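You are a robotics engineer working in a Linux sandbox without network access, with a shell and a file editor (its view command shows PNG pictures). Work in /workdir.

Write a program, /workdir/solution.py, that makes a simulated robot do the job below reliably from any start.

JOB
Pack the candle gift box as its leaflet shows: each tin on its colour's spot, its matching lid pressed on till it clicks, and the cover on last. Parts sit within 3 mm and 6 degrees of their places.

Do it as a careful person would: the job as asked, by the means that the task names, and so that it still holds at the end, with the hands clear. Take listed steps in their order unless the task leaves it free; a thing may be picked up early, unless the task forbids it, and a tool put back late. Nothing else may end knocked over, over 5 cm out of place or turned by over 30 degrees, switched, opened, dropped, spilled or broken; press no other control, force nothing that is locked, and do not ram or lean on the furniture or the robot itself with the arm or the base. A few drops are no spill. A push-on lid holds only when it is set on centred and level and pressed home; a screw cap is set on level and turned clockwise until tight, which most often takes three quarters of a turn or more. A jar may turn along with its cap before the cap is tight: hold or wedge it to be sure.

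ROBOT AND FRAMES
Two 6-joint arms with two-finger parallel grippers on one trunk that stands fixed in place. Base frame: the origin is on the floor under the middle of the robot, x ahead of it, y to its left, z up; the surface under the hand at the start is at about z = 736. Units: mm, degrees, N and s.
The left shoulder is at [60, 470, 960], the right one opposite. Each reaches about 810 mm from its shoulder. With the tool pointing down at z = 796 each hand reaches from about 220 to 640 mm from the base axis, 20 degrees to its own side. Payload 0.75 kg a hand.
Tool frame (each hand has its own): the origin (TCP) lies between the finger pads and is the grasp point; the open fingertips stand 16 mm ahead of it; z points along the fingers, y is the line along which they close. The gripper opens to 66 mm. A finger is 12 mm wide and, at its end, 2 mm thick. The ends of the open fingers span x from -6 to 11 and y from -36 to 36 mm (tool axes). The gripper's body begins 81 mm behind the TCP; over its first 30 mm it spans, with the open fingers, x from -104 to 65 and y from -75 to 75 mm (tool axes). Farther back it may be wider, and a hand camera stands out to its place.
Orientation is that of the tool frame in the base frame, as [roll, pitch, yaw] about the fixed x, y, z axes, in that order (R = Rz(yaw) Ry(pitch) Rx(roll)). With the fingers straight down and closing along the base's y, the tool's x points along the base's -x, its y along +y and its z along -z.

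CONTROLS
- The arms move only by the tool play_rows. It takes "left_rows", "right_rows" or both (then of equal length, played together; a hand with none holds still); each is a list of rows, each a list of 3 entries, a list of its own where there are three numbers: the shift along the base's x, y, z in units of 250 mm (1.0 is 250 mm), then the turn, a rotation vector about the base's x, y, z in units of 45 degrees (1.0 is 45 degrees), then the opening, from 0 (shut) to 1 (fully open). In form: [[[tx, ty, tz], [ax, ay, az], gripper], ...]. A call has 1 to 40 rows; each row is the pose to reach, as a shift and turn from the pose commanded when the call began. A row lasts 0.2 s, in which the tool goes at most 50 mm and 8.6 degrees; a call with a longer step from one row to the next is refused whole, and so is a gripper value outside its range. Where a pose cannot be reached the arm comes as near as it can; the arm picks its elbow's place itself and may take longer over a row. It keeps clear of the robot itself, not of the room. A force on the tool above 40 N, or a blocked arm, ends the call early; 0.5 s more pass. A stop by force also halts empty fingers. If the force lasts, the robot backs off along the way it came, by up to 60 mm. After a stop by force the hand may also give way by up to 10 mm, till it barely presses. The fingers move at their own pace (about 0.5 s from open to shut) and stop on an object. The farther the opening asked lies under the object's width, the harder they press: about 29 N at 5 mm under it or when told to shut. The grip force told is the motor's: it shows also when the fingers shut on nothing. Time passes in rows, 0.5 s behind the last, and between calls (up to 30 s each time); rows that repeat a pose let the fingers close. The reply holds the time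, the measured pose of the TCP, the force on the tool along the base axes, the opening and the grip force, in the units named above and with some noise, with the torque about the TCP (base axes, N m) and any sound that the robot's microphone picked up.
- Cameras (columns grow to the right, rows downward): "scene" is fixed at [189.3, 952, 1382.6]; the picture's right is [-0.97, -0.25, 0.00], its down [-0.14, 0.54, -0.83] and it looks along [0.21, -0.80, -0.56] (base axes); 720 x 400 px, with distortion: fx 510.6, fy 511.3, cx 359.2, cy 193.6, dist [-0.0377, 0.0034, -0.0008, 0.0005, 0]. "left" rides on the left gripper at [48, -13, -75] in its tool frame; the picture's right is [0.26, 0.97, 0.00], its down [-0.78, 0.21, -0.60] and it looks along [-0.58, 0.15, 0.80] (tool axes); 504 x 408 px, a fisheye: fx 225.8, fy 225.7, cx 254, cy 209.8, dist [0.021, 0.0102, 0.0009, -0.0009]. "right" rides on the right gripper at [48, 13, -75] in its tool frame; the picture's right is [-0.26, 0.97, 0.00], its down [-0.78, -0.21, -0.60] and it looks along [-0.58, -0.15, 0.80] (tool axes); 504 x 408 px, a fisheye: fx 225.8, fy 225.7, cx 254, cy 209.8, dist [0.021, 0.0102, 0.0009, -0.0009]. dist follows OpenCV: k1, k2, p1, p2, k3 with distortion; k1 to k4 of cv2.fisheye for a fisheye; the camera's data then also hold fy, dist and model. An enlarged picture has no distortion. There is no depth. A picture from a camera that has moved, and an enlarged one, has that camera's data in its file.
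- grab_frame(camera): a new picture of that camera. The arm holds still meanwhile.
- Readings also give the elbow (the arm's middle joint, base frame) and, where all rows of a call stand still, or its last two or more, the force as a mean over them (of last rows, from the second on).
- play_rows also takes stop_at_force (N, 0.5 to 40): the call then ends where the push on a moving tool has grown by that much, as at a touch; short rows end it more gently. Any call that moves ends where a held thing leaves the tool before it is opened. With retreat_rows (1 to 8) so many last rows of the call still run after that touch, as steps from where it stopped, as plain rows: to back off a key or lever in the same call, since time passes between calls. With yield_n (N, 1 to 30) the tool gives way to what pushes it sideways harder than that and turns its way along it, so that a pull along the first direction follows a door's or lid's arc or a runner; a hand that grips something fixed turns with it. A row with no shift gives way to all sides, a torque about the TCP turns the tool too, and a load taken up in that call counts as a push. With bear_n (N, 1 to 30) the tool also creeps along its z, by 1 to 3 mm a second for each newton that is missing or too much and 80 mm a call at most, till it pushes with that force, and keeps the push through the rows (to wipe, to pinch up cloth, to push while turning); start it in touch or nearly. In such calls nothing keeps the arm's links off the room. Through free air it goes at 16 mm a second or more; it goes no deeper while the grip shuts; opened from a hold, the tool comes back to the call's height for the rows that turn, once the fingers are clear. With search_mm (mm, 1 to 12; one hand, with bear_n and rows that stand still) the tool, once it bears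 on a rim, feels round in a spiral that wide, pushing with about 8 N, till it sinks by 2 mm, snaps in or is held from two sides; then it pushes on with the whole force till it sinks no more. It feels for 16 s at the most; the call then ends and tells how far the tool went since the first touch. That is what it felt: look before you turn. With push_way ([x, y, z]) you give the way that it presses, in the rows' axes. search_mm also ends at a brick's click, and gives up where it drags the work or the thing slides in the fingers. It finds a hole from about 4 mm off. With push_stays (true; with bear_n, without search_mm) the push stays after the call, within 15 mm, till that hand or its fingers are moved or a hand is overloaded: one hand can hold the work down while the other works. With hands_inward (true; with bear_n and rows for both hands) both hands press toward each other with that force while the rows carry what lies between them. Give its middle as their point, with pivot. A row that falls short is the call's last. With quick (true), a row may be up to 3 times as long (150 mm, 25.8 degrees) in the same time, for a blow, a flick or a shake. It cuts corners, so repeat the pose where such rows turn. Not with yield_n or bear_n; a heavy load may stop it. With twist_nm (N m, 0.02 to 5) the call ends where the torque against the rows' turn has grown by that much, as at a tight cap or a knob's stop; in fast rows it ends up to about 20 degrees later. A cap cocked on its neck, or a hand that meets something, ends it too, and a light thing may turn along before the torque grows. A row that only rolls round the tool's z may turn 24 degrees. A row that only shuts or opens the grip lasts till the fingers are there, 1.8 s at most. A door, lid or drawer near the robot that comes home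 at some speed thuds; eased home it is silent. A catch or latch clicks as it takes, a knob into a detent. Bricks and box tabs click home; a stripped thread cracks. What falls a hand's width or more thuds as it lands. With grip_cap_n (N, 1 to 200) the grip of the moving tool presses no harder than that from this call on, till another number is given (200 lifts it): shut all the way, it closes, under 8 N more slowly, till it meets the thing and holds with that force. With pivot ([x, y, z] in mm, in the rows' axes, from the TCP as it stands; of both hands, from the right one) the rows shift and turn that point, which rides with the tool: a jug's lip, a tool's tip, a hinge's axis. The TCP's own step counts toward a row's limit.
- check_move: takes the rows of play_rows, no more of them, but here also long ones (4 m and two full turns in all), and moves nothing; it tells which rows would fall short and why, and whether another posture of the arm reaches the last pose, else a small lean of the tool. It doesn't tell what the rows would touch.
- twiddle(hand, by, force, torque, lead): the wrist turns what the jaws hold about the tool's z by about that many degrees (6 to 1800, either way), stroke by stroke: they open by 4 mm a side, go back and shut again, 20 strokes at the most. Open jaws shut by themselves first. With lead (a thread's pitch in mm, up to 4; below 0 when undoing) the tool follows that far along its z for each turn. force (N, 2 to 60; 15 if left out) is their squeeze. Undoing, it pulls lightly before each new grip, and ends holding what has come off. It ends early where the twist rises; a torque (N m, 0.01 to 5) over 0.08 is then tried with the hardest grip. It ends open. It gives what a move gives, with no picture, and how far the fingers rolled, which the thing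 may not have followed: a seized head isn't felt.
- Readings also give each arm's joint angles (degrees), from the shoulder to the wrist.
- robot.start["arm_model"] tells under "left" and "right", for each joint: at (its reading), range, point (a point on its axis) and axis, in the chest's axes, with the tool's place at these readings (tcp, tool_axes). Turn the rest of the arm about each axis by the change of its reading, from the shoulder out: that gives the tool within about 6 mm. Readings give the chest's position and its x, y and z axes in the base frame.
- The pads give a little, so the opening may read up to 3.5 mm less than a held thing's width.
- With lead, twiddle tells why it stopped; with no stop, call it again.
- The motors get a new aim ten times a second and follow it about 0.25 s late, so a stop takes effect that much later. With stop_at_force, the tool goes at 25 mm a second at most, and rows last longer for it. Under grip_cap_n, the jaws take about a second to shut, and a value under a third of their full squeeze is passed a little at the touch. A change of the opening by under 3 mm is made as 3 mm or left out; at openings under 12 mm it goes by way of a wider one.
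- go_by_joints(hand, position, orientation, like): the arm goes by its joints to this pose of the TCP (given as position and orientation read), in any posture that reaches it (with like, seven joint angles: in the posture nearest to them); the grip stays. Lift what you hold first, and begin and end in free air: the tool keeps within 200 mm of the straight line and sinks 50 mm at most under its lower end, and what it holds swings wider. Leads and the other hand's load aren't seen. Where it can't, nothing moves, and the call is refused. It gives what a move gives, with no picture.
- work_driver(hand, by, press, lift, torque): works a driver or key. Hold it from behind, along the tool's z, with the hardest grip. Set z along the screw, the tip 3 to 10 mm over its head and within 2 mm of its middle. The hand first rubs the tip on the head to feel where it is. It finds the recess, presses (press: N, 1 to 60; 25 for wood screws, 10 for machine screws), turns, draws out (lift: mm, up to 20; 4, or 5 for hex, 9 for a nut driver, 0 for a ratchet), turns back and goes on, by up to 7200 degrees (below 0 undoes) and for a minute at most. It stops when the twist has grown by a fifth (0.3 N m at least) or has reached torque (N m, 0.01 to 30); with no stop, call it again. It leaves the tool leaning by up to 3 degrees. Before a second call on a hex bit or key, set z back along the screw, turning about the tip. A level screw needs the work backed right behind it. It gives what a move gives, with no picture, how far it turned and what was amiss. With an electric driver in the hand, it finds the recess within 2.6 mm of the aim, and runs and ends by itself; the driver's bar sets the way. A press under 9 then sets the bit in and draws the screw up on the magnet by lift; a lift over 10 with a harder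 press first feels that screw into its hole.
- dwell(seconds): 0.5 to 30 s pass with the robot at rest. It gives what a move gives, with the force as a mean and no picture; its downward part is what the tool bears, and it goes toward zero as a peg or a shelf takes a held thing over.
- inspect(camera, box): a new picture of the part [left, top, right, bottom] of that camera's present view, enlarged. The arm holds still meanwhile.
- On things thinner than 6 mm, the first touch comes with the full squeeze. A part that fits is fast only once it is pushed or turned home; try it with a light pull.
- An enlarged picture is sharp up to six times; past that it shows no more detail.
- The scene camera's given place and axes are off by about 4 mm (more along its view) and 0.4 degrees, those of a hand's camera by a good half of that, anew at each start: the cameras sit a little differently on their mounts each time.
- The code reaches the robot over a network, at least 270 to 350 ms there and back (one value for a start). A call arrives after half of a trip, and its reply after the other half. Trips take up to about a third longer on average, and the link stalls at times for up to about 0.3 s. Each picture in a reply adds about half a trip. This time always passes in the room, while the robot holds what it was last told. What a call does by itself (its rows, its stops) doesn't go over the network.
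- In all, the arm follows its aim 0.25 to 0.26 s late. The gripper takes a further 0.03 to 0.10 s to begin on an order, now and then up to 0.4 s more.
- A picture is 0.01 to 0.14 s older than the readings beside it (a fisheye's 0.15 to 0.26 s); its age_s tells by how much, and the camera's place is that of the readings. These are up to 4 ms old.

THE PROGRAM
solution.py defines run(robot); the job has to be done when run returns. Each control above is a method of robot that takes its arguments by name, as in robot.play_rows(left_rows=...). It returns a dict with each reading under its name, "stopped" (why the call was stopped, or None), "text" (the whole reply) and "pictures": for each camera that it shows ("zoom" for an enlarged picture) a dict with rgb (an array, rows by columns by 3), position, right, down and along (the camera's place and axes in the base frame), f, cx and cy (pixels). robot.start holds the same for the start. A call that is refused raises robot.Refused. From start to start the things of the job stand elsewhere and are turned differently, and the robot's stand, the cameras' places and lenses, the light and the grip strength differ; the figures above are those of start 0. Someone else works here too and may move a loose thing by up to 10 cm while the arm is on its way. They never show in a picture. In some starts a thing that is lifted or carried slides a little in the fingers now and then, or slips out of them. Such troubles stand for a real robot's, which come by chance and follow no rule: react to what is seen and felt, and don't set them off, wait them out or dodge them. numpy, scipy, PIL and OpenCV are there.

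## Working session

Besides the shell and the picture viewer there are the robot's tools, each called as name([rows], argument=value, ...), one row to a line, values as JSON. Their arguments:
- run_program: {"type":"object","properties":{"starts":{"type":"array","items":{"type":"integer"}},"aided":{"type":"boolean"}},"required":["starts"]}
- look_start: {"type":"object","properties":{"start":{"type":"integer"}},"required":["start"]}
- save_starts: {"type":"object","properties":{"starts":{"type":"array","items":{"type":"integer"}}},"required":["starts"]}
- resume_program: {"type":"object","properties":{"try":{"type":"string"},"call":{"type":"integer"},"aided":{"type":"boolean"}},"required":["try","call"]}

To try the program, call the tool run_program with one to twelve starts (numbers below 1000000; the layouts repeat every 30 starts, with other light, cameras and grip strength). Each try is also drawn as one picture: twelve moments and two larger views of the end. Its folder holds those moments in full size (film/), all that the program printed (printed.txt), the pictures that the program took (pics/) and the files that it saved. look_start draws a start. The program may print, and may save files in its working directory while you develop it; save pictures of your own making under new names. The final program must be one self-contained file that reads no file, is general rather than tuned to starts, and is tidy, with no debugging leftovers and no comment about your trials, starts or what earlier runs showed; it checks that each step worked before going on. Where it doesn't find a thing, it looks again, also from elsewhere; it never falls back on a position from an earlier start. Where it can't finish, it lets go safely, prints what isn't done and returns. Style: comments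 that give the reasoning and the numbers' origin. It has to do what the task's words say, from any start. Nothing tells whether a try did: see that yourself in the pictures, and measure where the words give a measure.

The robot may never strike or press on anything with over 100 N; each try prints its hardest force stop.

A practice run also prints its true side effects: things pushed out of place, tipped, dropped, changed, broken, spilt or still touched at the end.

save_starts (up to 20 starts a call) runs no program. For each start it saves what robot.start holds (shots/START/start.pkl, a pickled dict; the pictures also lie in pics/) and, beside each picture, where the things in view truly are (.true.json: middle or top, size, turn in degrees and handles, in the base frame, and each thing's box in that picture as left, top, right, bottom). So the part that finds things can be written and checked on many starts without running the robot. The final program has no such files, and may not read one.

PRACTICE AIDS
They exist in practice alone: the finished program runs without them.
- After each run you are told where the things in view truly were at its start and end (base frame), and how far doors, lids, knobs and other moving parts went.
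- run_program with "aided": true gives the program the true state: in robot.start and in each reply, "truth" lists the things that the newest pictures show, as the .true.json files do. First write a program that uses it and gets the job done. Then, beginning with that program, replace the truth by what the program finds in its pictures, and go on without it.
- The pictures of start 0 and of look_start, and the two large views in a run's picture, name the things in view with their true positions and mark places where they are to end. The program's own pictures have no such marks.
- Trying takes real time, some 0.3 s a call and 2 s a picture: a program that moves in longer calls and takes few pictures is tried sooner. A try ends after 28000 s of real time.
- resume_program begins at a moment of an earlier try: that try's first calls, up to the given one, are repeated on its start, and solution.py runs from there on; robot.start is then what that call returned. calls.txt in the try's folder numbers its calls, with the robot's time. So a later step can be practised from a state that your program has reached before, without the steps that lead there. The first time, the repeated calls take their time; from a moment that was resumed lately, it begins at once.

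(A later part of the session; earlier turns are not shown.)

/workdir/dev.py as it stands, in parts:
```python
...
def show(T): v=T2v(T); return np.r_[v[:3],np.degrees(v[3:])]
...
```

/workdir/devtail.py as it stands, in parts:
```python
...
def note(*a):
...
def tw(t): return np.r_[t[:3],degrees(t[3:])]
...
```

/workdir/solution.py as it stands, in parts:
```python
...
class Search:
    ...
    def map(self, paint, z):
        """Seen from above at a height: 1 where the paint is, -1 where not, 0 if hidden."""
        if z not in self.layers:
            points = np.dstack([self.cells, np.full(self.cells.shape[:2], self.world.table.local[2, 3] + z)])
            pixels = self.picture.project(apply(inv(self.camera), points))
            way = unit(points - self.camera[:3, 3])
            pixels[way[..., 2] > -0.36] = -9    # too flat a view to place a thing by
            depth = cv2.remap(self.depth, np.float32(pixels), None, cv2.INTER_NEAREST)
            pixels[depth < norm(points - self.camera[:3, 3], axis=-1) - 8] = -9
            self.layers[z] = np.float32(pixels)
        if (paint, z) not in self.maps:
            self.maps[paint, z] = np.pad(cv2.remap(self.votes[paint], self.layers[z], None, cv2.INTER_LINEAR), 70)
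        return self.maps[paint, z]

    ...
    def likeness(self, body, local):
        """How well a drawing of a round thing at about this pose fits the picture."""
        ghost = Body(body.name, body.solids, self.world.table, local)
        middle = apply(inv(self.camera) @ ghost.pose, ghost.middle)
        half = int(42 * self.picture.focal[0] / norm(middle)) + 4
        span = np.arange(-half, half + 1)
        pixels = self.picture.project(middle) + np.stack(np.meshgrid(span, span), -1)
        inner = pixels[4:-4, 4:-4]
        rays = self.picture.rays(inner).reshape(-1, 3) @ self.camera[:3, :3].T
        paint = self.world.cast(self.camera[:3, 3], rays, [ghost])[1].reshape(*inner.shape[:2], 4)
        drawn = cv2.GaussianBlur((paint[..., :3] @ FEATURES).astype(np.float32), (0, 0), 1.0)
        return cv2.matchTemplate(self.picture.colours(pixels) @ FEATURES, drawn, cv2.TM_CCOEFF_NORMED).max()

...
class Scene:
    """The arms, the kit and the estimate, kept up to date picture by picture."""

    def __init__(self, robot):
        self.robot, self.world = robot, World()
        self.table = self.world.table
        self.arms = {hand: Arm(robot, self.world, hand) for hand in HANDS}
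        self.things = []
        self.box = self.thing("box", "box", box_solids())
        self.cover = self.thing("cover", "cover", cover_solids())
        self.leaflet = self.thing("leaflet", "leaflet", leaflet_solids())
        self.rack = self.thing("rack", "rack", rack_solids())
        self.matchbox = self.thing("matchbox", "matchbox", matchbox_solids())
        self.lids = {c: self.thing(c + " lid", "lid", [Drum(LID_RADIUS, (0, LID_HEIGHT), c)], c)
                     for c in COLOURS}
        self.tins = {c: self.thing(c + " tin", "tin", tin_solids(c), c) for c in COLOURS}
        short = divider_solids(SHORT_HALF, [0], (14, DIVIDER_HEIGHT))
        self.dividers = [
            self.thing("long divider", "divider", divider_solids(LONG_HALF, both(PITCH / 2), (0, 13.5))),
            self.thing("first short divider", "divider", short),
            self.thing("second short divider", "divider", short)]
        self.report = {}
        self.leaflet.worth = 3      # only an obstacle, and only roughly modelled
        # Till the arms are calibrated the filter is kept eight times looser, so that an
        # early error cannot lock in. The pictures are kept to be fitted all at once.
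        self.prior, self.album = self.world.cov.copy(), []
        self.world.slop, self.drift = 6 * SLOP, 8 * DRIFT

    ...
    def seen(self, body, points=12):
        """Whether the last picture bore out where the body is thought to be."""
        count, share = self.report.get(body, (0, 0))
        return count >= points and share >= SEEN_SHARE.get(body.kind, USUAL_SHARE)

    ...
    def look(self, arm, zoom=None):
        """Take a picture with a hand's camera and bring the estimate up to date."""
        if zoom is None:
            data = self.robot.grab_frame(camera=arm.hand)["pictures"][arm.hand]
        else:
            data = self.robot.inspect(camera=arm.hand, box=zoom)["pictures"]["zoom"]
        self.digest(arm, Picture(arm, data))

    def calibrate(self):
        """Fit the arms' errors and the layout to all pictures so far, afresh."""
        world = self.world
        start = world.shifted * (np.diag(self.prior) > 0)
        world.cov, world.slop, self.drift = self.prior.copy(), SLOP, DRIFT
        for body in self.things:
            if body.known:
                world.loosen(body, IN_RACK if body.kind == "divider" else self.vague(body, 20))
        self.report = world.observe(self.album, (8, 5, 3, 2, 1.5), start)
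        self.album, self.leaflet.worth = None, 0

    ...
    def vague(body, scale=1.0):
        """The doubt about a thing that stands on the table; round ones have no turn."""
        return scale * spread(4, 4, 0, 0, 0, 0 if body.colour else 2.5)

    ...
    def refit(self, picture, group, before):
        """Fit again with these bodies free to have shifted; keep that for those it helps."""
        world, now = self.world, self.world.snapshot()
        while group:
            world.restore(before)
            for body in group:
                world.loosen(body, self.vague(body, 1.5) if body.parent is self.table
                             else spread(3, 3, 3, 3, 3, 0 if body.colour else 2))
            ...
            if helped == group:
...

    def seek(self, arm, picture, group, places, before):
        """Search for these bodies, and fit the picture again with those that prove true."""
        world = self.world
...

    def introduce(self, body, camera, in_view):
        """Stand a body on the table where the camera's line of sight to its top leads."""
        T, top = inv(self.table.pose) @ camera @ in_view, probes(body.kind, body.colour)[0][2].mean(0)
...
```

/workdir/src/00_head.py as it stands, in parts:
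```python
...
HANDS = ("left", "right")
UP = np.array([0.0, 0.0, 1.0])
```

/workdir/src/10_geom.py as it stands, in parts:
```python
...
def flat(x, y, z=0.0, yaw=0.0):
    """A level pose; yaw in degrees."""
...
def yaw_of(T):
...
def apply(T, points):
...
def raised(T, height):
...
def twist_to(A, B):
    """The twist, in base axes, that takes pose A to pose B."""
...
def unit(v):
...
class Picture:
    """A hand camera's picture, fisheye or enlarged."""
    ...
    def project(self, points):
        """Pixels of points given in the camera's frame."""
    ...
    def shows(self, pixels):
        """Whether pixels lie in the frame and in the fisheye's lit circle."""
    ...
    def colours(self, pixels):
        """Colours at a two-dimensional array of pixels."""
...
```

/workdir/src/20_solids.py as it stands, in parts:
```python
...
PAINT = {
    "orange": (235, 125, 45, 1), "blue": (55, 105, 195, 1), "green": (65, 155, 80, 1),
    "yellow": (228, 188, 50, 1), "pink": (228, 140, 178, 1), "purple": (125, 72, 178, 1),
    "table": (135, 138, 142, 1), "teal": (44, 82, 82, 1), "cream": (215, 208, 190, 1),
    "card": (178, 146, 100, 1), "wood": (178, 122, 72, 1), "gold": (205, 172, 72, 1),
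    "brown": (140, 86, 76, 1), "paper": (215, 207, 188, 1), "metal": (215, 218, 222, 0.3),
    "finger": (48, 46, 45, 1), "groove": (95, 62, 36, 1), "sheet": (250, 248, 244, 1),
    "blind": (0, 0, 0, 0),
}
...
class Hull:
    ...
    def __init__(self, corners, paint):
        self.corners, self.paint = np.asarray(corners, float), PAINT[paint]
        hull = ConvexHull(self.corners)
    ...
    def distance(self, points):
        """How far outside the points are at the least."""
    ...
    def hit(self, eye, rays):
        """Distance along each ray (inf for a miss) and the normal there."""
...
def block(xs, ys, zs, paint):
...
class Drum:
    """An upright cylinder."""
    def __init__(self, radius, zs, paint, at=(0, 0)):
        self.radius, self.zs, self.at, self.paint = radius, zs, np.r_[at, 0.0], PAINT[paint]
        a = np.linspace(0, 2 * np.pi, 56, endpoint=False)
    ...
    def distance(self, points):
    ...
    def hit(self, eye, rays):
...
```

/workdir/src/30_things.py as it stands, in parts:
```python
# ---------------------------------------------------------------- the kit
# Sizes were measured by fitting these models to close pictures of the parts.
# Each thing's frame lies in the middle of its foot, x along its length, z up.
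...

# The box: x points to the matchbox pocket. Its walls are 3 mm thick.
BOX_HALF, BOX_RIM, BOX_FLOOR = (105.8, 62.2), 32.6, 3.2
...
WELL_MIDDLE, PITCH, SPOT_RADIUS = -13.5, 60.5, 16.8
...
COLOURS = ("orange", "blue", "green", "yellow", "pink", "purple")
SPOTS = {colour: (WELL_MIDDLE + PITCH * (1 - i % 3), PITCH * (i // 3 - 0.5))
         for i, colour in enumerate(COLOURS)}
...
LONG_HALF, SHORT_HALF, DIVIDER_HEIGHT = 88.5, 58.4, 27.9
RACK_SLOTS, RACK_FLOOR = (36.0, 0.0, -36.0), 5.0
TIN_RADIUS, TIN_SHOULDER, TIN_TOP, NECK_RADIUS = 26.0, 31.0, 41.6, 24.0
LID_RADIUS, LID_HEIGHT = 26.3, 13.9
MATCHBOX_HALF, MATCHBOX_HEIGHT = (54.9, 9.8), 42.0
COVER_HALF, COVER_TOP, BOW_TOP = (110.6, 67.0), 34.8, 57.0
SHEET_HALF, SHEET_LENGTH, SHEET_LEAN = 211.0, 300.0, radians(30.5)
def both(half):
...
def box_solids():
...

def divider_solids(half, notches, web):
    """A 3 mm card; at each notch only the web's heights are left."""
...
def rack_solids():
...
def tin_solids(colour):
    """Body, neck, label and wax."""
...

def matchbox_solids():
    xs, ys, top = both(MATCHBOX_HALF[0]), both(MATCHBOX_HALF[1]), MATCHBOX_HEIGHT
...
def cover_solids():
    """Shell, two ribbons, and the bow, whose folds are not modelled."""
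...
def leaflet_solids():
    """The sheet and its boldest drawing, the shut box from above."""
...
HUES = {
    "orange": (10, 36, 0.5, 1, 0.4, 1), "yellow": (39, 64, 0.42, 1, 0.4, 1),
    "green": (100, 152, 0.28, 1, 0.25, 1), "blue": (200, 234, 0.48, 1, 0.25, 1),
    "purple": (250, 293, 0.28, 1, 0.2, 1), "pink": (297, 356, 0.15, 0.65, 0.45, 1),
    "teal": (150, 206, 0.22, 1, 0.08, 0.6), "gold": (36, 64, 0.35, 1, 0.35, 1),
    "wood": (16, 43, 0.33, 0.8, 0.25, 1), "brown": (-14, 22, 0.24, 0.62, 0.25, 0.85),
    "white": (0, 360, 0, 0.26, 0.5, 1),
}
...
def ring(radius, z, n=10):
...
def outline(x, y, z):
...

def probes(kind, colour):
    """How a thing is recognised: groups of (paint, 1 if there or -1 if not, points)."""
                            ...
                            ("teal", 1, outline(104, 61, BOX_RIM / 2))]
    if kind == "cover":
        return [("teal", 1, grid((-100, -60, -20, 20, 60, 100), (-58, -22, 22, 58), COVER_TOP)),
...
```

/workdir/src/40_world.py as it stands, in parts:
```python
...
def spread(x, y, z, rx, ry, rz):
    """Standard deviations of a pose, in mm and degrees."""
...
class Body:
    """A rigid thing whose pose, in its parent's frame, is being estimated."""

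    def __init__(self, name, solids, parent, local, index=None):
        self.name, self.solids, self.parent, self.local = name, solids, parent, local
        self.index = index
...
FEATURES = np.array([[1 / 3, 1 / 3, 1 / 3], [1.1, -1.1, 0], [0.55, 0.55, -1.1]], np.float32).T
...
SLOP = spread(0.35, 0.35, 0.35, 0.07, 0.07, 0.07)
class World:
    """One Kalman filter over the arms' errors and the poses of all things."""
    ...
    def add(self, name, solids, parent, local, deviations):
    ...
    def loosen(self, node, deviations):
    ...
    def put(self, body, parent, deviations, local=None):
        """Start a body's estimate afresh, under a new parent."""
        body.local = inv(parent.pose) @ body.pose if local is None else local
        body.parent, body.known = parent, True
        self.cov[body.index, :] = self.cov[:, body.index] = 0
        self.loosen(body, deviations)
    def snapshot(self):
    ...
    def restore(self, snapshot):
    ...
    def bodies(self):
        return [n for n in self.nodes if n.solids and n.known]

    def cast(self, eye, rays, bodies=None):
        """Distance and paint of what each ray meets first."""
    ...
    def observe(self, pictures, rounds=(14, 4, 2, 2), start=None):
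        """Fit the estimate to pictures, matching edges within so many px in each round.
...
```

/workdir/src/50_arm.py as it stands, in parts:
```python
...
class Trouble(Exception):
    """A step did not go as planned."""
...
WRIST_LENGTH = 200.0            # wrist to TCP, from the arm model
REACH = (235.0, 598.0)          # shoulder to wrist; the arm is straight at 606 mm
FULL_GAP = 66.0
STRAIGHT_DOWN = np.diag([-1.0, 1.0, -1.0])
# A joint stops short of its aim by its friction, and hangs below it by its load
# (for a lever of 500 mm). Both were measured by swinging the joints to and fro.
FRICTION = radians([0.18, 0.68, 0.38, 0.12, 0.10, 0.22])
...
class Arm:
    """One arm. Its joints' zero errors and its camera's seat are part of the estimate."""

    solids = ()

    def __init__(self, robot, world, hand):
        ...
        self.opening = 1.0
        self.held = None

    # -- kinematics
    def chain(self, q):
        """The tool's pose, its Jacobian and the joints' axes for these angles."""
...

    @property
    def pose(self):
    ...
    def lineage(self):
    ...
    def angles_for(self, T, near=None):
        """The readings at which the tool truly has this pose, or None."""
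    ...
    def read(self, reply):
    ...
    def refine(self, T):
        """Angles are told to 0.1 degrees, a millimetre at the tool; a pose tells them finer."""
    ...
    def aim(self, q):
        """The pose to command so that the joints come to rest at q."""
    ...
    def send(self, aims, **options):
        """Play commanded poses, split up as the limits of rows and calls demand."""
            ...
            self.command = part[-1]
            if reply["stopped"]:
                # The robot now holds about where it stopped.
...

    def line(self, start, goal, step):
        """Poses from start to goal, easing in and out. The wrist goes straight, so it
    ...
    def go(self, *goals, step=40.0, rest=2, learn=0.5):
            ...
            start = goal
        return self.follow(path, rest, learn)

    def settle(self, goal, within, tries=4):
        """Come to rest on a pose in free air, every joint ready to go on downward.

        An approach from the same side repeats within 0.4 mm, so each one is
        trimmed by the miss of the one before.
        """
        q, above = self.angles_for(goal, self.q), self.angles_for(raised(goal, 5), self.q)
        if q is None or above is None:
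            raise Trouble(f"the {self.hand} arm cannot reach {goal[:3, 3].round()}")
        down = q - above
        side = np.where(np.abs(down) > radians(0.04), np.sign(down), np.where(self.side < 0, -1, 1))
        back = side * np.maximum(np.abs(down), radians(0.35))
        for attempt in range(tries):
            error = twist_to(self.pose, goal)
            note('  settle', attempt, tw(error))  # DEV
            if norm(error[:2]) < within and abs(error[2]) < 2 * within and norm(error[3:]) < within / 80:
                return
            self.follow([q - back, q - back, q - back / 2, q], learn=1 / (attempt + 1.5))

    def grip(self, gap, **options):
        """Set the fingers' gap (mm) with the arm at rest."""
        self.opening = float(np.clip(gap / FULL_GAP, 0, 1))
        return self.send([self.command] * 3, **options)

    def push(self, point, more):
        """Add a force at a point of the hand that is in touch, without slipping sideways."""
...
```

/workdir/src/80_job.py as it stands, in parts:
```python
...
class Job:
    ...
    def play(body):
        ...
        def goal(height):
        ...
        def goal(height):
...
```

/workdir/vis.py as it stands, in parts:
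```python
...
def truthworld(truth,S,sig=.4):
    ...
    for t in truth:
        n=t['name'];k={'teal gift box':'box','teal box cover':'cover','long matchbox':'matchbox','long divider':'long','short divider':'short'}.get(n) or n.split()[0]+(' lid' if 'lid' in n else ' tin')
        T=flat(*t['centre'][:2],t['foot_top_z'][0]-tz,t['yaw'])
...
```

```bash
cd /workdir && mkdir -p old && cp -r src old/src_010 && cat > e1.py <<'E'
import re
def sub(f,a,b,n=1):
    t=open('/workdir/src/'+f).read();assert t.count(a)>=1,(f,a);assert n==0 or t.count(a)==n,(f,a,t.count(a));open('/workdir/src/'+f,'w').write(t.replace(a,b))
def between(f,a,b,new):
    t=open('/workdir/src/'+f).read();i=t.index(a);j=t.index(b,i) if b else len(t);open('/workdir/src/'+f,'w').write(t[:i]+new+t[j:])
E
mv e1.py ed.py; cat > a.py <<'E'
from ed import *
# solids
sub('20_solids.py','''    "blind": (0, 0, 0, 0),''','''    "shade": (42, 44, 42, 1), "blind": (0, 0, 0, 0),''')
sub('30_things.py','''def divider_solids(''','''def shade_solid(x, y, half_x, half_y):
    """The dark round a packed part, where no edge of the box shows any more."""
    solid = block((x - half_x, x + half_x), (y - half_y, y + half_y), (0, 22), "shade")
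    solid.points, solid.ways = solid.points[:0], solid.ways[:0]
    return solid


def divider_solids(''')
sub('30_things.py','LID_RADIUS, LID_HEIGHT = 26.3, 13.9','LID_RADIUS, LID_HEIGHT, LID_SEAT = 26.3, 13.9, 29.7')
sub('30_things.py','COVER_HALF, COVER_TOP, BOW_TOP = (110.6, 67.0), 34.8, 57.0','COVER_HALF, COVER_TOP, BOW_TOP, COVER_SEAT = (110.6, 67.0), 34.8, 57.0, 15.2')
sub('30_things.py','''def matchbox_solids''','''def lid_solids(colour, z=0.0):
    return [Drum(LID_RADIUS, (z, z + LID_HEIGHT), colour)]


def matchbox_solids''')
between('30_things.py','def probes(','    if kind == "cover"','''def probes(body):
    """How a thing is recognised: groups of (paint, 1 if there or -1 if not, points)."""
    kind, colour = body.kind, body.colour
    if colour:
        top, radius = body.high[2], body.solids[-1].radius
        return [(colour, 1, ring(radius - 5, top)), (colour, 1, ring(9, top, 5)),
                (colour, -1, ring(radius + 5, top, 14))]
    if kind == "box":
        spots = [(c, 1, ring(9, top, 4) + (*SPOTS[c], 0)) for c, top in body.tops.items()]
        return 2 * [("teal", 1, outline(104, 61, BOX_RIM - 6))] + spots
''')
# world
between('40_world.py','        self.name, self.solids, self.parent','    @property','''        self.name, self.parent, self.local = name, parent, local
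        self.known = True
        self.worth = 40             # edge points
        self.play = np.zeros(6)     # how it may shift on its parent, unnoticed
        self.astray = False         # not where it was last seen, and not yet found again
        self.shape(solids)

    def shape(self, solids):
        self.solids = solids
        if solids:
            self.corners = np.vstack([s.corners for s in solids])
            self.low, self.high = self.corners.min(0), self.corners.max(0)
            self.middle = (self.low + self.high) / 2
            self.bounds = block(*zip(self.low, self.high), "blind")

''')
sub('40_world.py','def __init__(self, name, solids, parent, local, index=None):','def __init__(self, name, solids, parent, local):')
sub('40_world.py','''        body.parent, body.known = parent, True
''','''        body.parent, body.known, body.astray, body.play = parent, True, False, deviations
''')
sub('40_world.py','''if n.solids and n.known]''','''if n.solids and all(each.known for each in n.lineage())]''')
# arm
sub('50_arm.py','REACH = (235.0, 598.0)','REACH = (180.0, 598.0)')
sub('50_arm.py','    solids = ()\n','    solids, known = (), True\n')
sub('50_arm.py','''        self.held = None
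''','''        self.held, self.held_gap = None, 0.0
        self.clicks = 0
''')
between('50_arm.py','''            if reply["stopped"]:''','    def line(','''            self.clicks += any(sound in str(reply.get("heard")) for sound in ("snap", "click"))
            if reply["stopped"]:
                # The robot now takes the measured pose for the commanded one.
                self.command = self.chain(self.q)[0]
                raise Trouble(reply["stopped"].split(";")[0])
            if self.held and not self.holds():
                raise Trouble(f"the {self.held.name} has slipped out")
        return reply

    def holds(self):
        """Fingers that lose a thing close further."""
        return self.gap > max(0.4 * self.held_gap, self.held_gap - 6)

    def back_off(self, height):
        """Rise from a stop into free air, and tell from the joints what is commanded."""
        q = self.q
        self.send([raised(self.command, height * u) for u in (0.25, 0.5, 0.75, 1, 1, 1)])
        self.side = np.clip((self.q - q) / radians(0.3), -1, 1)
        self.command = self.aim(self.q)

    def follow(self, path, rest=2, learn=0.5):
        """Go through joint angles, aiming past each joint's friction; learn from the miss."""
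        aims, last = [], self.q
        for q in path:
            before = self.side
            self.side = np.clip(before + (q - last) / radians(0.08), -1, 1)
            if not aims and np.abs((self.side - before) * FRICTION).max() > radians(0.3):
                aims.append(self.aim(last))     # take up the slack, so that all start together
            aims.append(self.aim(q))
            last = q
        start = self.q
        self.send(aims + aims[-1:] * rest)
        moved = (np.abs(self.side) == 1) & (np.ptp([start, *path], axis=0) > radians(0.25))
        miss = np.clip(last - self.q, -radians(1), radians(1)) * moved
        # A joint that never stirred lacked aim toward its goal, whichever way it was led last.
        side = np.where(np.abs(self.q - start) < radians(0.04), np.sign(miss), self.side)
        same = np.array([side < 0, side > 0])
        self.trim = np.clip(self.trim + learn * miss * np.where(same, 1, 0.4), -0.08, 0.08)

''')
sub('50_arm.py','        return self.follow(path, rest, learn)','        self.follow(path, rest, learn)')
between('50_arm.py','''        """Come to rest on a pose''','    def grip(','''        """Come to rest on a pose in free air, every joint ready to go on downward.

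        An approach from the same side repeats within a millimetre, so each one is
        trimmed by the miss of the one before. Tells whether one came near enough.
        """
        q, above = self.angles_for(goal, self.q), self.angles_for(raised(goal, 5), self.q)
        if q is None or above is None:
            raise Trouble(f"the {self.hand} arm cannot reach {goal[:3, 3].round()}")
        down = q - above
        side = np.where(np.abs(down) > radians(0.04), np.sign(down), np.where(self.side < 0, -1, 1))
        for attempt in range(tries + 1):
            error = twist_to(self.pose, goal)
            note('  settle', attempt, tw(error))  # DEV
            if norm(error[:2]) < within and abs(error[2]) < 1.5 * within and norm(error[3:]) < within / 80:
                return True
            if self.force[2] > TOUCH and error[2] < -2:
                raise Trouble(f"something is in the {self.hand} hand's way")
            if attempt < tries:
                past = np.clip(side * (self.q - q), 0, radians(0.7))
                back = side * (np.maximum(np.abs(down), radians(0.35)) + past)
                self.follow([q - back, q - back, q - back / 2, q], learn=max(0.3, 1 / (attempt + 1.5)))
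        return False

''')
sub('50_arm.py','FULL_GAP = 66.0\n','FULL_GAP = 66.0\nTOUCH = 7.0                     # N upward; friction alone shows as 3 N\n')
E
python a.py
cat > src/60_sight.py <<'E'
# ---------------------------------------------------------------- finding things

MAP_STEP = 3.0                               # mm a cell of the search maps
MAP_LOW, MAP_HIGH = (120, -620), (920, 720)  # all that either arm can reach


def paint_maps(rgb):
    hue, saturation, value = cv2.split(cv2.cvtColor(np.float32(rgb / 255), cv2.COLOR_RGB2HSV))
    return {name: ((hue - h0) % 360 <= h1 - h0) & (saturation >= s0) & (saturation <= s1)
            & (value >= v0) & (value <= v1 + 0.01) for name, (h0, h1, s0, s1, v0, v1) in HUES.items()}


def sample(image, pixels):
    return cv2.remap(image, np.float32(pixels), None, cv2.INTER_LINEAR)


class Search:
    """Looks for things that stand anywhere on the table in one picture, by their paints."""

    def __init__(self, world, picture):
        self.world, self.picture, self.camera = world, picture, picture.camera
        self.layers, self.maps = {}, {}
        rows, columns = picture.rgb.shape[:2]
        pixels = np.stack(np.meshgrid(np.arange(1, columns, 3), np.arange(1, rows, 3)), -1)
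        depth, paint = self.draw(pixels)
        self.depth, paint = (cv2.resize(np.float32(a), (columns, rows), interpolation=cv2.INTER_NEAREST)
                             for a in (depth * picture.shows(pixels), paint))
        # Paint that a known thing accounts for counts neither for nor against.
        foretold = paint_maps(paint[..., :3] * (paint != PAINT["table"]).any(-1, keepdims=True))
        self.votes = {}
        for name, there in paint_maps(cv2.GaussianBlur(picture.rgb, (0, 0), 0.8)).items():
            new = 1 - cv2.dilate(np.uint8(foretold[name]), np.ones((5, 5)))
            self.votes[name] = np.float32(np.where(there, new, -1.0))
        self.cells = np.stack(np.meshgrid(*(np.arange(a, b, MAP_STEP) for a, b in zip(MAP_LOW, MAP_HIGH)),
                                          indexing="ij"), -1)

    def draw(self, pixels, bodies=None):
        rays = self.picture.rays(pixels).reshape(-1, 3) @ self.camera[:3, :3].T
        depth, paint = self.world.cast(self.camera[:3, 3], rays, bodies)
        return depth.reshape(pixels.shape[:2]), paint.reshape(*pixels.shape[:2], 4)

    def pixels(self, points):
        """Where points show; off the picture if a known thing hides them."""
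        local = apply(inv(self.camera), points)
        pixels = self.picture.project(local)
        pixels[sample(self.depth, pixels) < norm(local, axis=-1) - 8] = -9
        return pixels

    def map(self, paint, z):
        """Seen from above at a height: 1 where the paint is, -1 where not, 0 if hidden."""
        if z not in self.layers:
            points = np.dstack([self.cells, np.full(self.cells.shape[:2], self.world.table.local[2, 3] + z)])
            self.layers[z] = self.pixels(points)
            # Under 21 degrees the view is too flat to place a thing by.
            self.layers[z][unit(points - self.camera[:3, 3])[..., 2] > -0.36] = -9
        if (paint, z) not in self.maps:
            self.maps[paint, z] = np.pad(sample(self.votes[paint], self.layers[z]), 70)
        return self.maps[paint, z]

    def candidates(self, body, yaws, count):
        """The best places on the table for a body."""
        groups, (nx, ny) = probes(body), self.cells.shape[:2]
        scores = np.zeros((len(yaws), nx, ny), np.float32)
        for score, yaw in zip(scores, yaws):
            for paint, sign, points in groups:
                steps = (apply(flat(0, 0, 0, yaw), points)[:, :2] / MAP_STEP).round().astype(int) + 70
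                votes = sum(self.map(paint, z)[i:i + nx, j:j + ny] for (i, j), z in zip(steps, points[:, 2]))
                score += votes * (sign / len(points) / len(groups))
            score[:] = cv2.GaussianBlur(score, (0, 0), 0.8)
        found = []
        while len(found) < count and scores.max() > 0.5:
            k, i, j = np.unravel_index(scores.argmax(), scores.shape)
            found.append(flat(*self.cells[i, j], 0, yaws[k]))
            scores[:, norm(self.cells - self.cells[i, j], axis=2) < 40] = 0
        return found

    def likeness(self, body, local):
        """How well a drawing of a round thing at about this pose fits the picture."""
        ghost = Body(body.name, body.solids, self.world.table, local)
        middle = apply(inv(self.camera) @ ghost.pose, ghost.middle)
        half = int(42 * self.picture.focal[0] / norm(middle)) + 4
        span = np.arange(-half, half + 1)
        pixels = self.picture.project(middle) + np.stack(np.meshgrid(span, span), -1)
        paint = self.draw(pixels[4:-4, 4:-4], [ghost])[1]
        drawn = cv2.GaussianBlur(np.float32(paint[..., :3] @ FEATURES), (0, 0), 1.0)
        return cv2.matchTemplate(self.picture.colours(pixels) @ FEATURES, drawn, cv2.TM_CCOEFF_NORMED).max()

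    def find(self, body, twins):
        """A pose for the body, or None. A tin and the lid of its colour are twins."""
        if not body.colour:
            # The leaflet faces the robot; of the others only the box has a front and a back.
            reach = {"box": 180, "leaflet": 24}.get(body.kind, 90)
            return next(iter(self.candidates(body, np.arange(-reach, reach, 4.0) - 90, 1)), None)
        best, eye = (0.6, None), self.camera[:3, 3] - self.world.table.local[:3, 3]
        for local in self.candidates(body, [0.0], 3):
            # The twin's top, on the same line of sight, must explain the picture less well.
            ray = local[:3, 3] + UP * body.high[2] - eye
            rivals = [self.likeness(twin, flat(*(eye + ray * (twin.high[2] - eye[2]) / ray[2])[:2]))
                      for twin in twins]
            fit = self.likeness(body, local)
            if fit > max([best[0]] + rivals):
                best = (fit, local)
        return best[1]


def painted_points(body, random):
    """Points spread evenly over the telling paints of a body: (paint, points, normals)."""
    found = {}
    for way in unit(random.normal(size=(80, 3))):
        eye = body.middle + 1e4 * way
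        disc = unit(np.cross(way, random.normal(size=(150, 3)))) * np.sqrt(random.random((150, 1)))
        rays = unit(body.middle + disc * norm(body.high - body.middle) - eye)
        hits = [solid.hit(eye, rays) for solid in body.solids]
        nearest = np.min([t for t, _ in hits], 0)
        for solid, (t, normal) in zip(body.solids, hits):
            met = (t == nearest) & np.isfinite(t)
            if solid.name in HUES:
                found.setdefault(solid.name, []).append(np.c_[eye + rays[met] * t[met, None], normal[met]])
    every = sum(len(rows) for parts in found.values() for rows in parts) // 300 + 1
    return [(name, *np.hsplit(np.vstack(parts)[::every], 2)) for name, parts in found.items()]


def find_fallen(world, body, pictures):
    """The pose, any way up, that best lays a body's paints on what several pictures show.

    Random poses are bred: the best are kept and varied by less and less. Gives the pose
    and its score, which is 1 if all of the paint is seen in all of the pictures.
    """
    random = np.random.default_rng(0)
    searches, patches = [Search(world, p) for p in pictures], painted_points(body, random)
    table = world.table.local[2, 3]

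    def rate(places, turns, blur):
        score, area = np.zeros((2, len(places)))
        for search, (name, points, normals) in itertools.product(searches, patches):
            points = (points - body.middle) @ turns.transpose(0, 2, 1) + places[:, None]
            sight = search.camera[:3, 3] - points
            facing = np.maximum((normals @ turns.transpose(0, 2, 1) * sight).sum(2), 0) / norm(sight, axis=2) ** 3
            # Print and shadow hide some paint, so missing paint counts only half.
            votes = cv2.GaussianBlur(np.maximum(search.votes[name], -0.5), (0, 0), blur)
            score += (facing * sample(votes, search.pixels(points))).sum(1)
            area += facing.sum(1)
        return score, area

    seeds = []
    for search in searches:
        pixels = np.argwhere(np.max([search.votes[name] for name, _, _ in patches], 0) > 0)[:, ::-1]
        rays = search.picture.rays(random.permutation(pixels)[:1500]) @ search.camera[:3, :3].T
        rays = rays[rays[:, 2] < -0.36]
        drop = table + random.uniform(0, 70, len(rays)) - search.camera[2, 3]
        seeds.append(search.camera[:3, 3] + rays * (drop / rays[:, 2])[:, None])
    places = np.vstack(seeds)
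    if len(places) < 60:
        return None, 0.0
    # Things mostly come to rest on a face, so that is how the first poses lie.
    turns = (Rotation.from_euler("z", random.uniform(0, 7, (len(places), 1)))
             * Rotation.from_euler("x", random.integers(0, 4, (len(places), 1)) * np.pi / 2))
    for scale in np.geomspace(1, 0.04, 22):
        matrices = turns.as_matrix()
        places[:, 2] = np.maximum(places[:, 2], table - (matrices[:, 2] @ (body.corners - body.middle).T).min(1))
        score, area = rate(places, matrices, 0.7 + 3 * scale)
        # Upright, lying and upturned poses are bred apart, so that none dies out early.
        order = np.argsort(-score)
        kept = np.concatenate([order[matrices[order, 2, 2].round() == way][:16] for way in (1, 0, -1)])
        best = order[0]
        result = pose(places[best], matrices[best]) @ pose(-body.middle), score[best] / (area[best] + 1e-12)
        parents = np.tile(kept, 16)
        noise = random.normal(size=(len(parents), 6)) * scale * np.repeat(np.linspace(0, 1, 16), len(kept))[:, None]
        places = places[parents] + 16 * noise[:, :3]
        turns = Rotation.from_rotvec(0.5 * noise[:, 3:]) * turns[parents]
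    return result
E
cat > src/65_scene.py <<'E'
# ---------------------------------------------------------------- keeping track

# A thing counts as seen when this share of its foretold edges is there. Tins mirror
# and carry print, and card differs little from the wooden rack, so less is asked of them.
SEEN_SHARE = {"tin": 0.45, "candle": 0.45, "lid": 0.6, "divider": 0.3, "leaflet": 0.4}
USUAL_SHARE = 0.5
FIXED = np.zeros(6)
IN_RACK = spread(0.7, 0.3, 0.2, 1, 0, 0.1)  # a divider's play in its groove
DRIFT = spread(0.15, 0.15, 0, 0, 0, 0.05)   # of a thing on the table, from picture to picture


def standing(body):
    """The doubt about a thing that stands on the table; round ones have no turn."""
    return spread(4, 4, 0, 0, 0, 0 if body.colour else 2.5)


def anyhow(body):
    """The doubt about a thing that may lie any way."""
    return spread(3, 3, 3, 4, 4, 0) if body.colour else spread(3, 3, 3, 3, 2, 2)


def borne_out(body, report, points=12):
    count, share = report.get(body, (0, 0))
    return count >= points and share >= SEEN_SHARE.get(body.kind, USUAL_SHARE)


class Scene:
    """The arms, the kit and the estimate, kept up to date picture by picture."""

    def __init__(self, robot):
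        self.robot, self.world = robot, World()
        self.table = self.world.table
        self.arms = {hand: Arm(robot, self.world, hand) for hand in HANDS}
        self.things = []
        self.box = self.thing("box", "box", box_solids())
        self.box.tops = {c: BOX_FLOOR for c in COLOURS}     # the height at which each colour shows
        self.cover = self.thing("cover", "cover", cover_solids())
        self.leaflet = self.thing("leaflet", "leaflet", leaflet_solids())
        self.rack = self.thing("rack", "rack", rack_solids())
        self.matchbox = self.thing("matchbox", "matchbox", matchbox_solids())
        self.lids = {c: self.thing(c + " lid", "lid", lid_solids(c), c) for c in COLOURS}
        self.tins = {c: self.thing(c + " tin", "tin", tin_solids(c), c) for c in COLOURS}
        short = divider_solids(SHORT_HALF, [0], (14, DIVIDER_HEIGHT))
        self.dividers = [
            self.thing("long divider", "divider", divider_solids(LONG_HALF, both(PITCH / 2), (0, 13.5))),
            self.thing("first short divider", "divider", short),
            self.thing("second short divider", "divider", short)]
        self.report = {}
        self.leaflet.worth = 3      # only an obstacle, and only roughly modelled
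        # Till the arms are calibrated the filter is kept several times looser, so that an
        # early error cannot lock in. The pictures are kept to be fitted all at once.
        self.prior, self.album = self.world.cov.copy(), []
        self.world.slop, self.drift = 6 * SLOP, 8 * DRIFT

    def thing(self, name, kind, solids, colour=None):
        body = self.world.add(name, solids, self.table, np.eye(4), FIXED)
        body.kind, body.colour, body.known = kind, colour, False
        self.things.append(body)
        return body

    def packed(self, body):
        """A tin hides its spot, and any part darkens its compartment."""
        if body.colour and self.box.tops[body.colour] == BOX_FLOOR:
            self.box.tops[body.colour] = BOX_FLOOR + TIN_TOP
            self.box.solids.append(shade_solid(*SPOTS[body.colour], PITCH / 2, PITCH / 2))

    def closed(self, tin, lid):
        """Once a lid has clicked, it and its tin are one thing: a candle."""
        self.things.remove(lid)
        lid.known, tin.kind = False, "candle"
        tin.shape(tin.solids + lid_solids(lid.colour, LID_SEAT))

    def seen(self, body, points=12):
        """Whether the last picture bore out where the body is thought to be."""
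        return borne_out(body, self.report, points)

    def missed(self, body):
        return body in self.things and self.report.get(body, (0, 0))[0] >= 25 and body.worth > 0 and not self.seen(body)

    def take(self, arm, data):
        picture = Picture(arm, data)
        arm.refine(picture.read @ inv(arm.mount))
        picture.postures = {each: each.q for each in self.arms.values()}
        return picture

    def look(self, arm):
        """Take a picture with a hand's camera and bring the estimate up to date."""
        return self.digest(self.take(arm, self.robot.grab_frame(camera=arm.hand)["pictures"][arm.hand]))

    def peer(self, arm, points):
        """The same with an enlarged picture of some points far off; nothing is searched for."""
        wide = Picture(arm, self.robot.start["pictures"][arm.hand])
        pixels = wide.project(apply(inv(arm.lens.pose), points))
        half = np.clip(np.ptp(pixels, axis=0).max() / 2 + 12, 55, 150)
        middle = np.clip((pixels.min(0) + pixels.max(0)) / 2, half, np.array(wide.rgb.shape[1::-1]) - half)
        box = [int(v) for v in np.r_[middle - half, middle + half]]
        picture = self.take(arm, self.robot.inspect(camera=arm.hand, box=box)["pictures"]["zoom"])
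        return self.digest(picture, search=False)

    def calibrate(self):
        """Fit the arms' errors and the layout to all pictures so far, afresh."""
        world = self.world
        start = world.shifted * (np.diag(self.prior) > 0)
        world.cov, world.slop, self.drift = self.prior.copy(), SLOP, DRIFT
        for body in self.things:
            if body.known:
                world.loosen(body, body.play * (20 if body.parent is self.table else 1))
        self.report = world.observe(self.album, (8, 5, 3, 2, 1.5), start)
        self.album = None

    def digest(self, picture, search=True):
        world = self.world
        if self.album is not None:
            self.album.append(picture)
            world.loosen(picture.arm.lens, spread(1, 1, 1, 0, 0, 0))
        for body in self.things:
            if body.known and body.parent in (self.table, self.box):
                world.loosen(body, self.drift * (body.play > 0))
        before = world.snapshot()
        self.report = world.observe([picture])
        # What carries other things comes first: they may only have moved along with it.
        for rank in (True, False):
            nudged = [b for b in self.things if self.missed(b) and b.play.any()
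                      and (b in (self.box, self.rack)) == rank and not self.missed(b.parent)]
            if nudged:
                before = self.refit(picture, nudged, before)
        if search:
            wanted = [b for b in self.things if b.kind != "divider" and b.parent is self.table
                      and not self.seen(b) and (b.astray or self.missed(b) or not b.known)]
            # Big things first: they steady the estimate, and they hide the spots and the
            # drawings that could be taken for tins or lids.
            places = {}
            for group in ([b for b in wanted if not b.colour], [b for b in wanted if b.colour]):
                if group:
                    self.seek(picture, group, places, before)
            for body in self.things:
                body.astray = self.missed(body) or body.astray and not self.seen(body)
        picture.camera = picture.arm.lens.pose
        return picture

    def refit(self, picture, group, before):
        """Fit again with these bodies free to have shifted; keep that for those it helps."""
        world, now = self.world, self.world.snapshot()
        while group:
            world.restore(before)
            for body in group:
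                world.loosen(body, 2 * body.play)
            loose = world.snapshot()
            report = world.observe([picture], (24, 8, 3, 2))
            helped = [b for b in group if borne_out(b, report) and report[b][1] > self.report[b][1] + 0.2]
            if helped == group:
                note('REFIT', [(b.name, self.report[b], report[b]) for b in group])  # DEV
                self.report = report
                return loose
            group = helped
        world.restore(now)
        return before

    def gauge(self, body, pictures):
        """Where on its parent pictures put a body that is left free, or None if nowhere."""
        now = self.world.snapshot()
        self.world.loosen(body, anyhow(body))
        report = self.world.observe(pictures, (20, 8, 3, 2))
        local = body.local
        self.world.restore(now)
        note('  gauge', report.get(body), tw(twist_to(np.eye(4), inv(body.local) @ local)))  # DEV
        return local if borne_out(body, report) else None

    def seek(self, picture, group, places, before):
        """Search for these bodies, and fit the picture again with those that prove true."""
        world, lens = self.world, picture.arm.lens
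        old = {body: self.report[body][1] if self.missed(body) else 0 for body in group}
        now = world.snapshot()
        for body in group:
            body.known = False
        picture.camera = lens.pose
        search = Search(world, picture)
        fresh = {body: search.find(body, [b for b in self.things if b.colour == body.colour and b is not body])
                 for body in group}
        fresh = {body: inv(lens.pose) @ self.table.pose @ local
                 for body, local in fresh.items() if local is not None and self.has_room(body, local)}
        world.restore(now)
        while fresh:
            world.restore(before)
            for body, in_view in {**places, **fresh}.items():
                self.introduce(body, lens.pose, in_view)
            report = world.observe([picture])
            false = [b for b in fresh if not borne_out(b, report) or report[b][1] < max(0.5, old[b] + 0.1)]
            if not false:
                self.report = report
                places.update(fresh)
                note('FOUND', [(b.name, report[b]) for b in fresh])  # DEV
                return
            for body in false:
                del fresh[body]
        world.restore(now)

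    def has_room(self, body, local):
        """A tin or lid cannot stand on the table where something else does."""
        foot = apply(self.table.pose @ local, [5 * UP])
        return not body.colour or all(other.bounds.distance(apply(inv(other.pose), foot))[0] > 5
                                      for other in self.things if other.known and other.parent is self.table)

    def introduce(self, body, camera, in_view):
        """Stand a body on the table where the camera's line of sight to its top leads."""
        T, top = inv(self.table.pose) @ camera @ in_view, probes(body)[0][2].mean(0)
        eye = apply(inv(self.table.pose), camera[:3, 3])
        ray = apply(T, top) - eye
        place = eye + ray * (top[2] - eye[2]) / ray[2] - apply(flat(0, 0, 0, yaw_of(T)), top)
        self.world.put(body, self.table, standing(body), flat(*place[:2], 0, yaw_of(T)))
        if body is self.rack:
            for divider, y in zip(self.dividers, RACK_SLOTS):
                if not divider.play.any() and not divider.known:
                    self.world.put(divider, body, IN_RACK, flat(0, y, RACK_FLOOR))
E
cat > a.py <<'E'
from ed import *
sub('20_solids.py','self.corners, self.paint = np.asarray(corners, float), PAINT[paint]','self.corners, self.name, self.paint = np.asarray(corners, float), paint, PAINT[paint]')
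sub('20_solids.py','''        self.radius, self.zs, self.at, self.paint = radius, zs, np.r_[at, 0.0], PAINT[paint]''','''        self.radius, self.zs, self.at = radius, zs, np.r_[at, 0.0]
        self.name, self.paint = paint, PAINT[paint]''')
sub('30_things.py','''    "white": (0, 360, 0, 0.26, 0.5, 1),''','''    "white": (0, 360, 0, 0.26, 0.5, 1), "card": (22, 48, 0.25, 0.62, 0.25, 1),''')
E
python a.py
```

```text
(no output)
```

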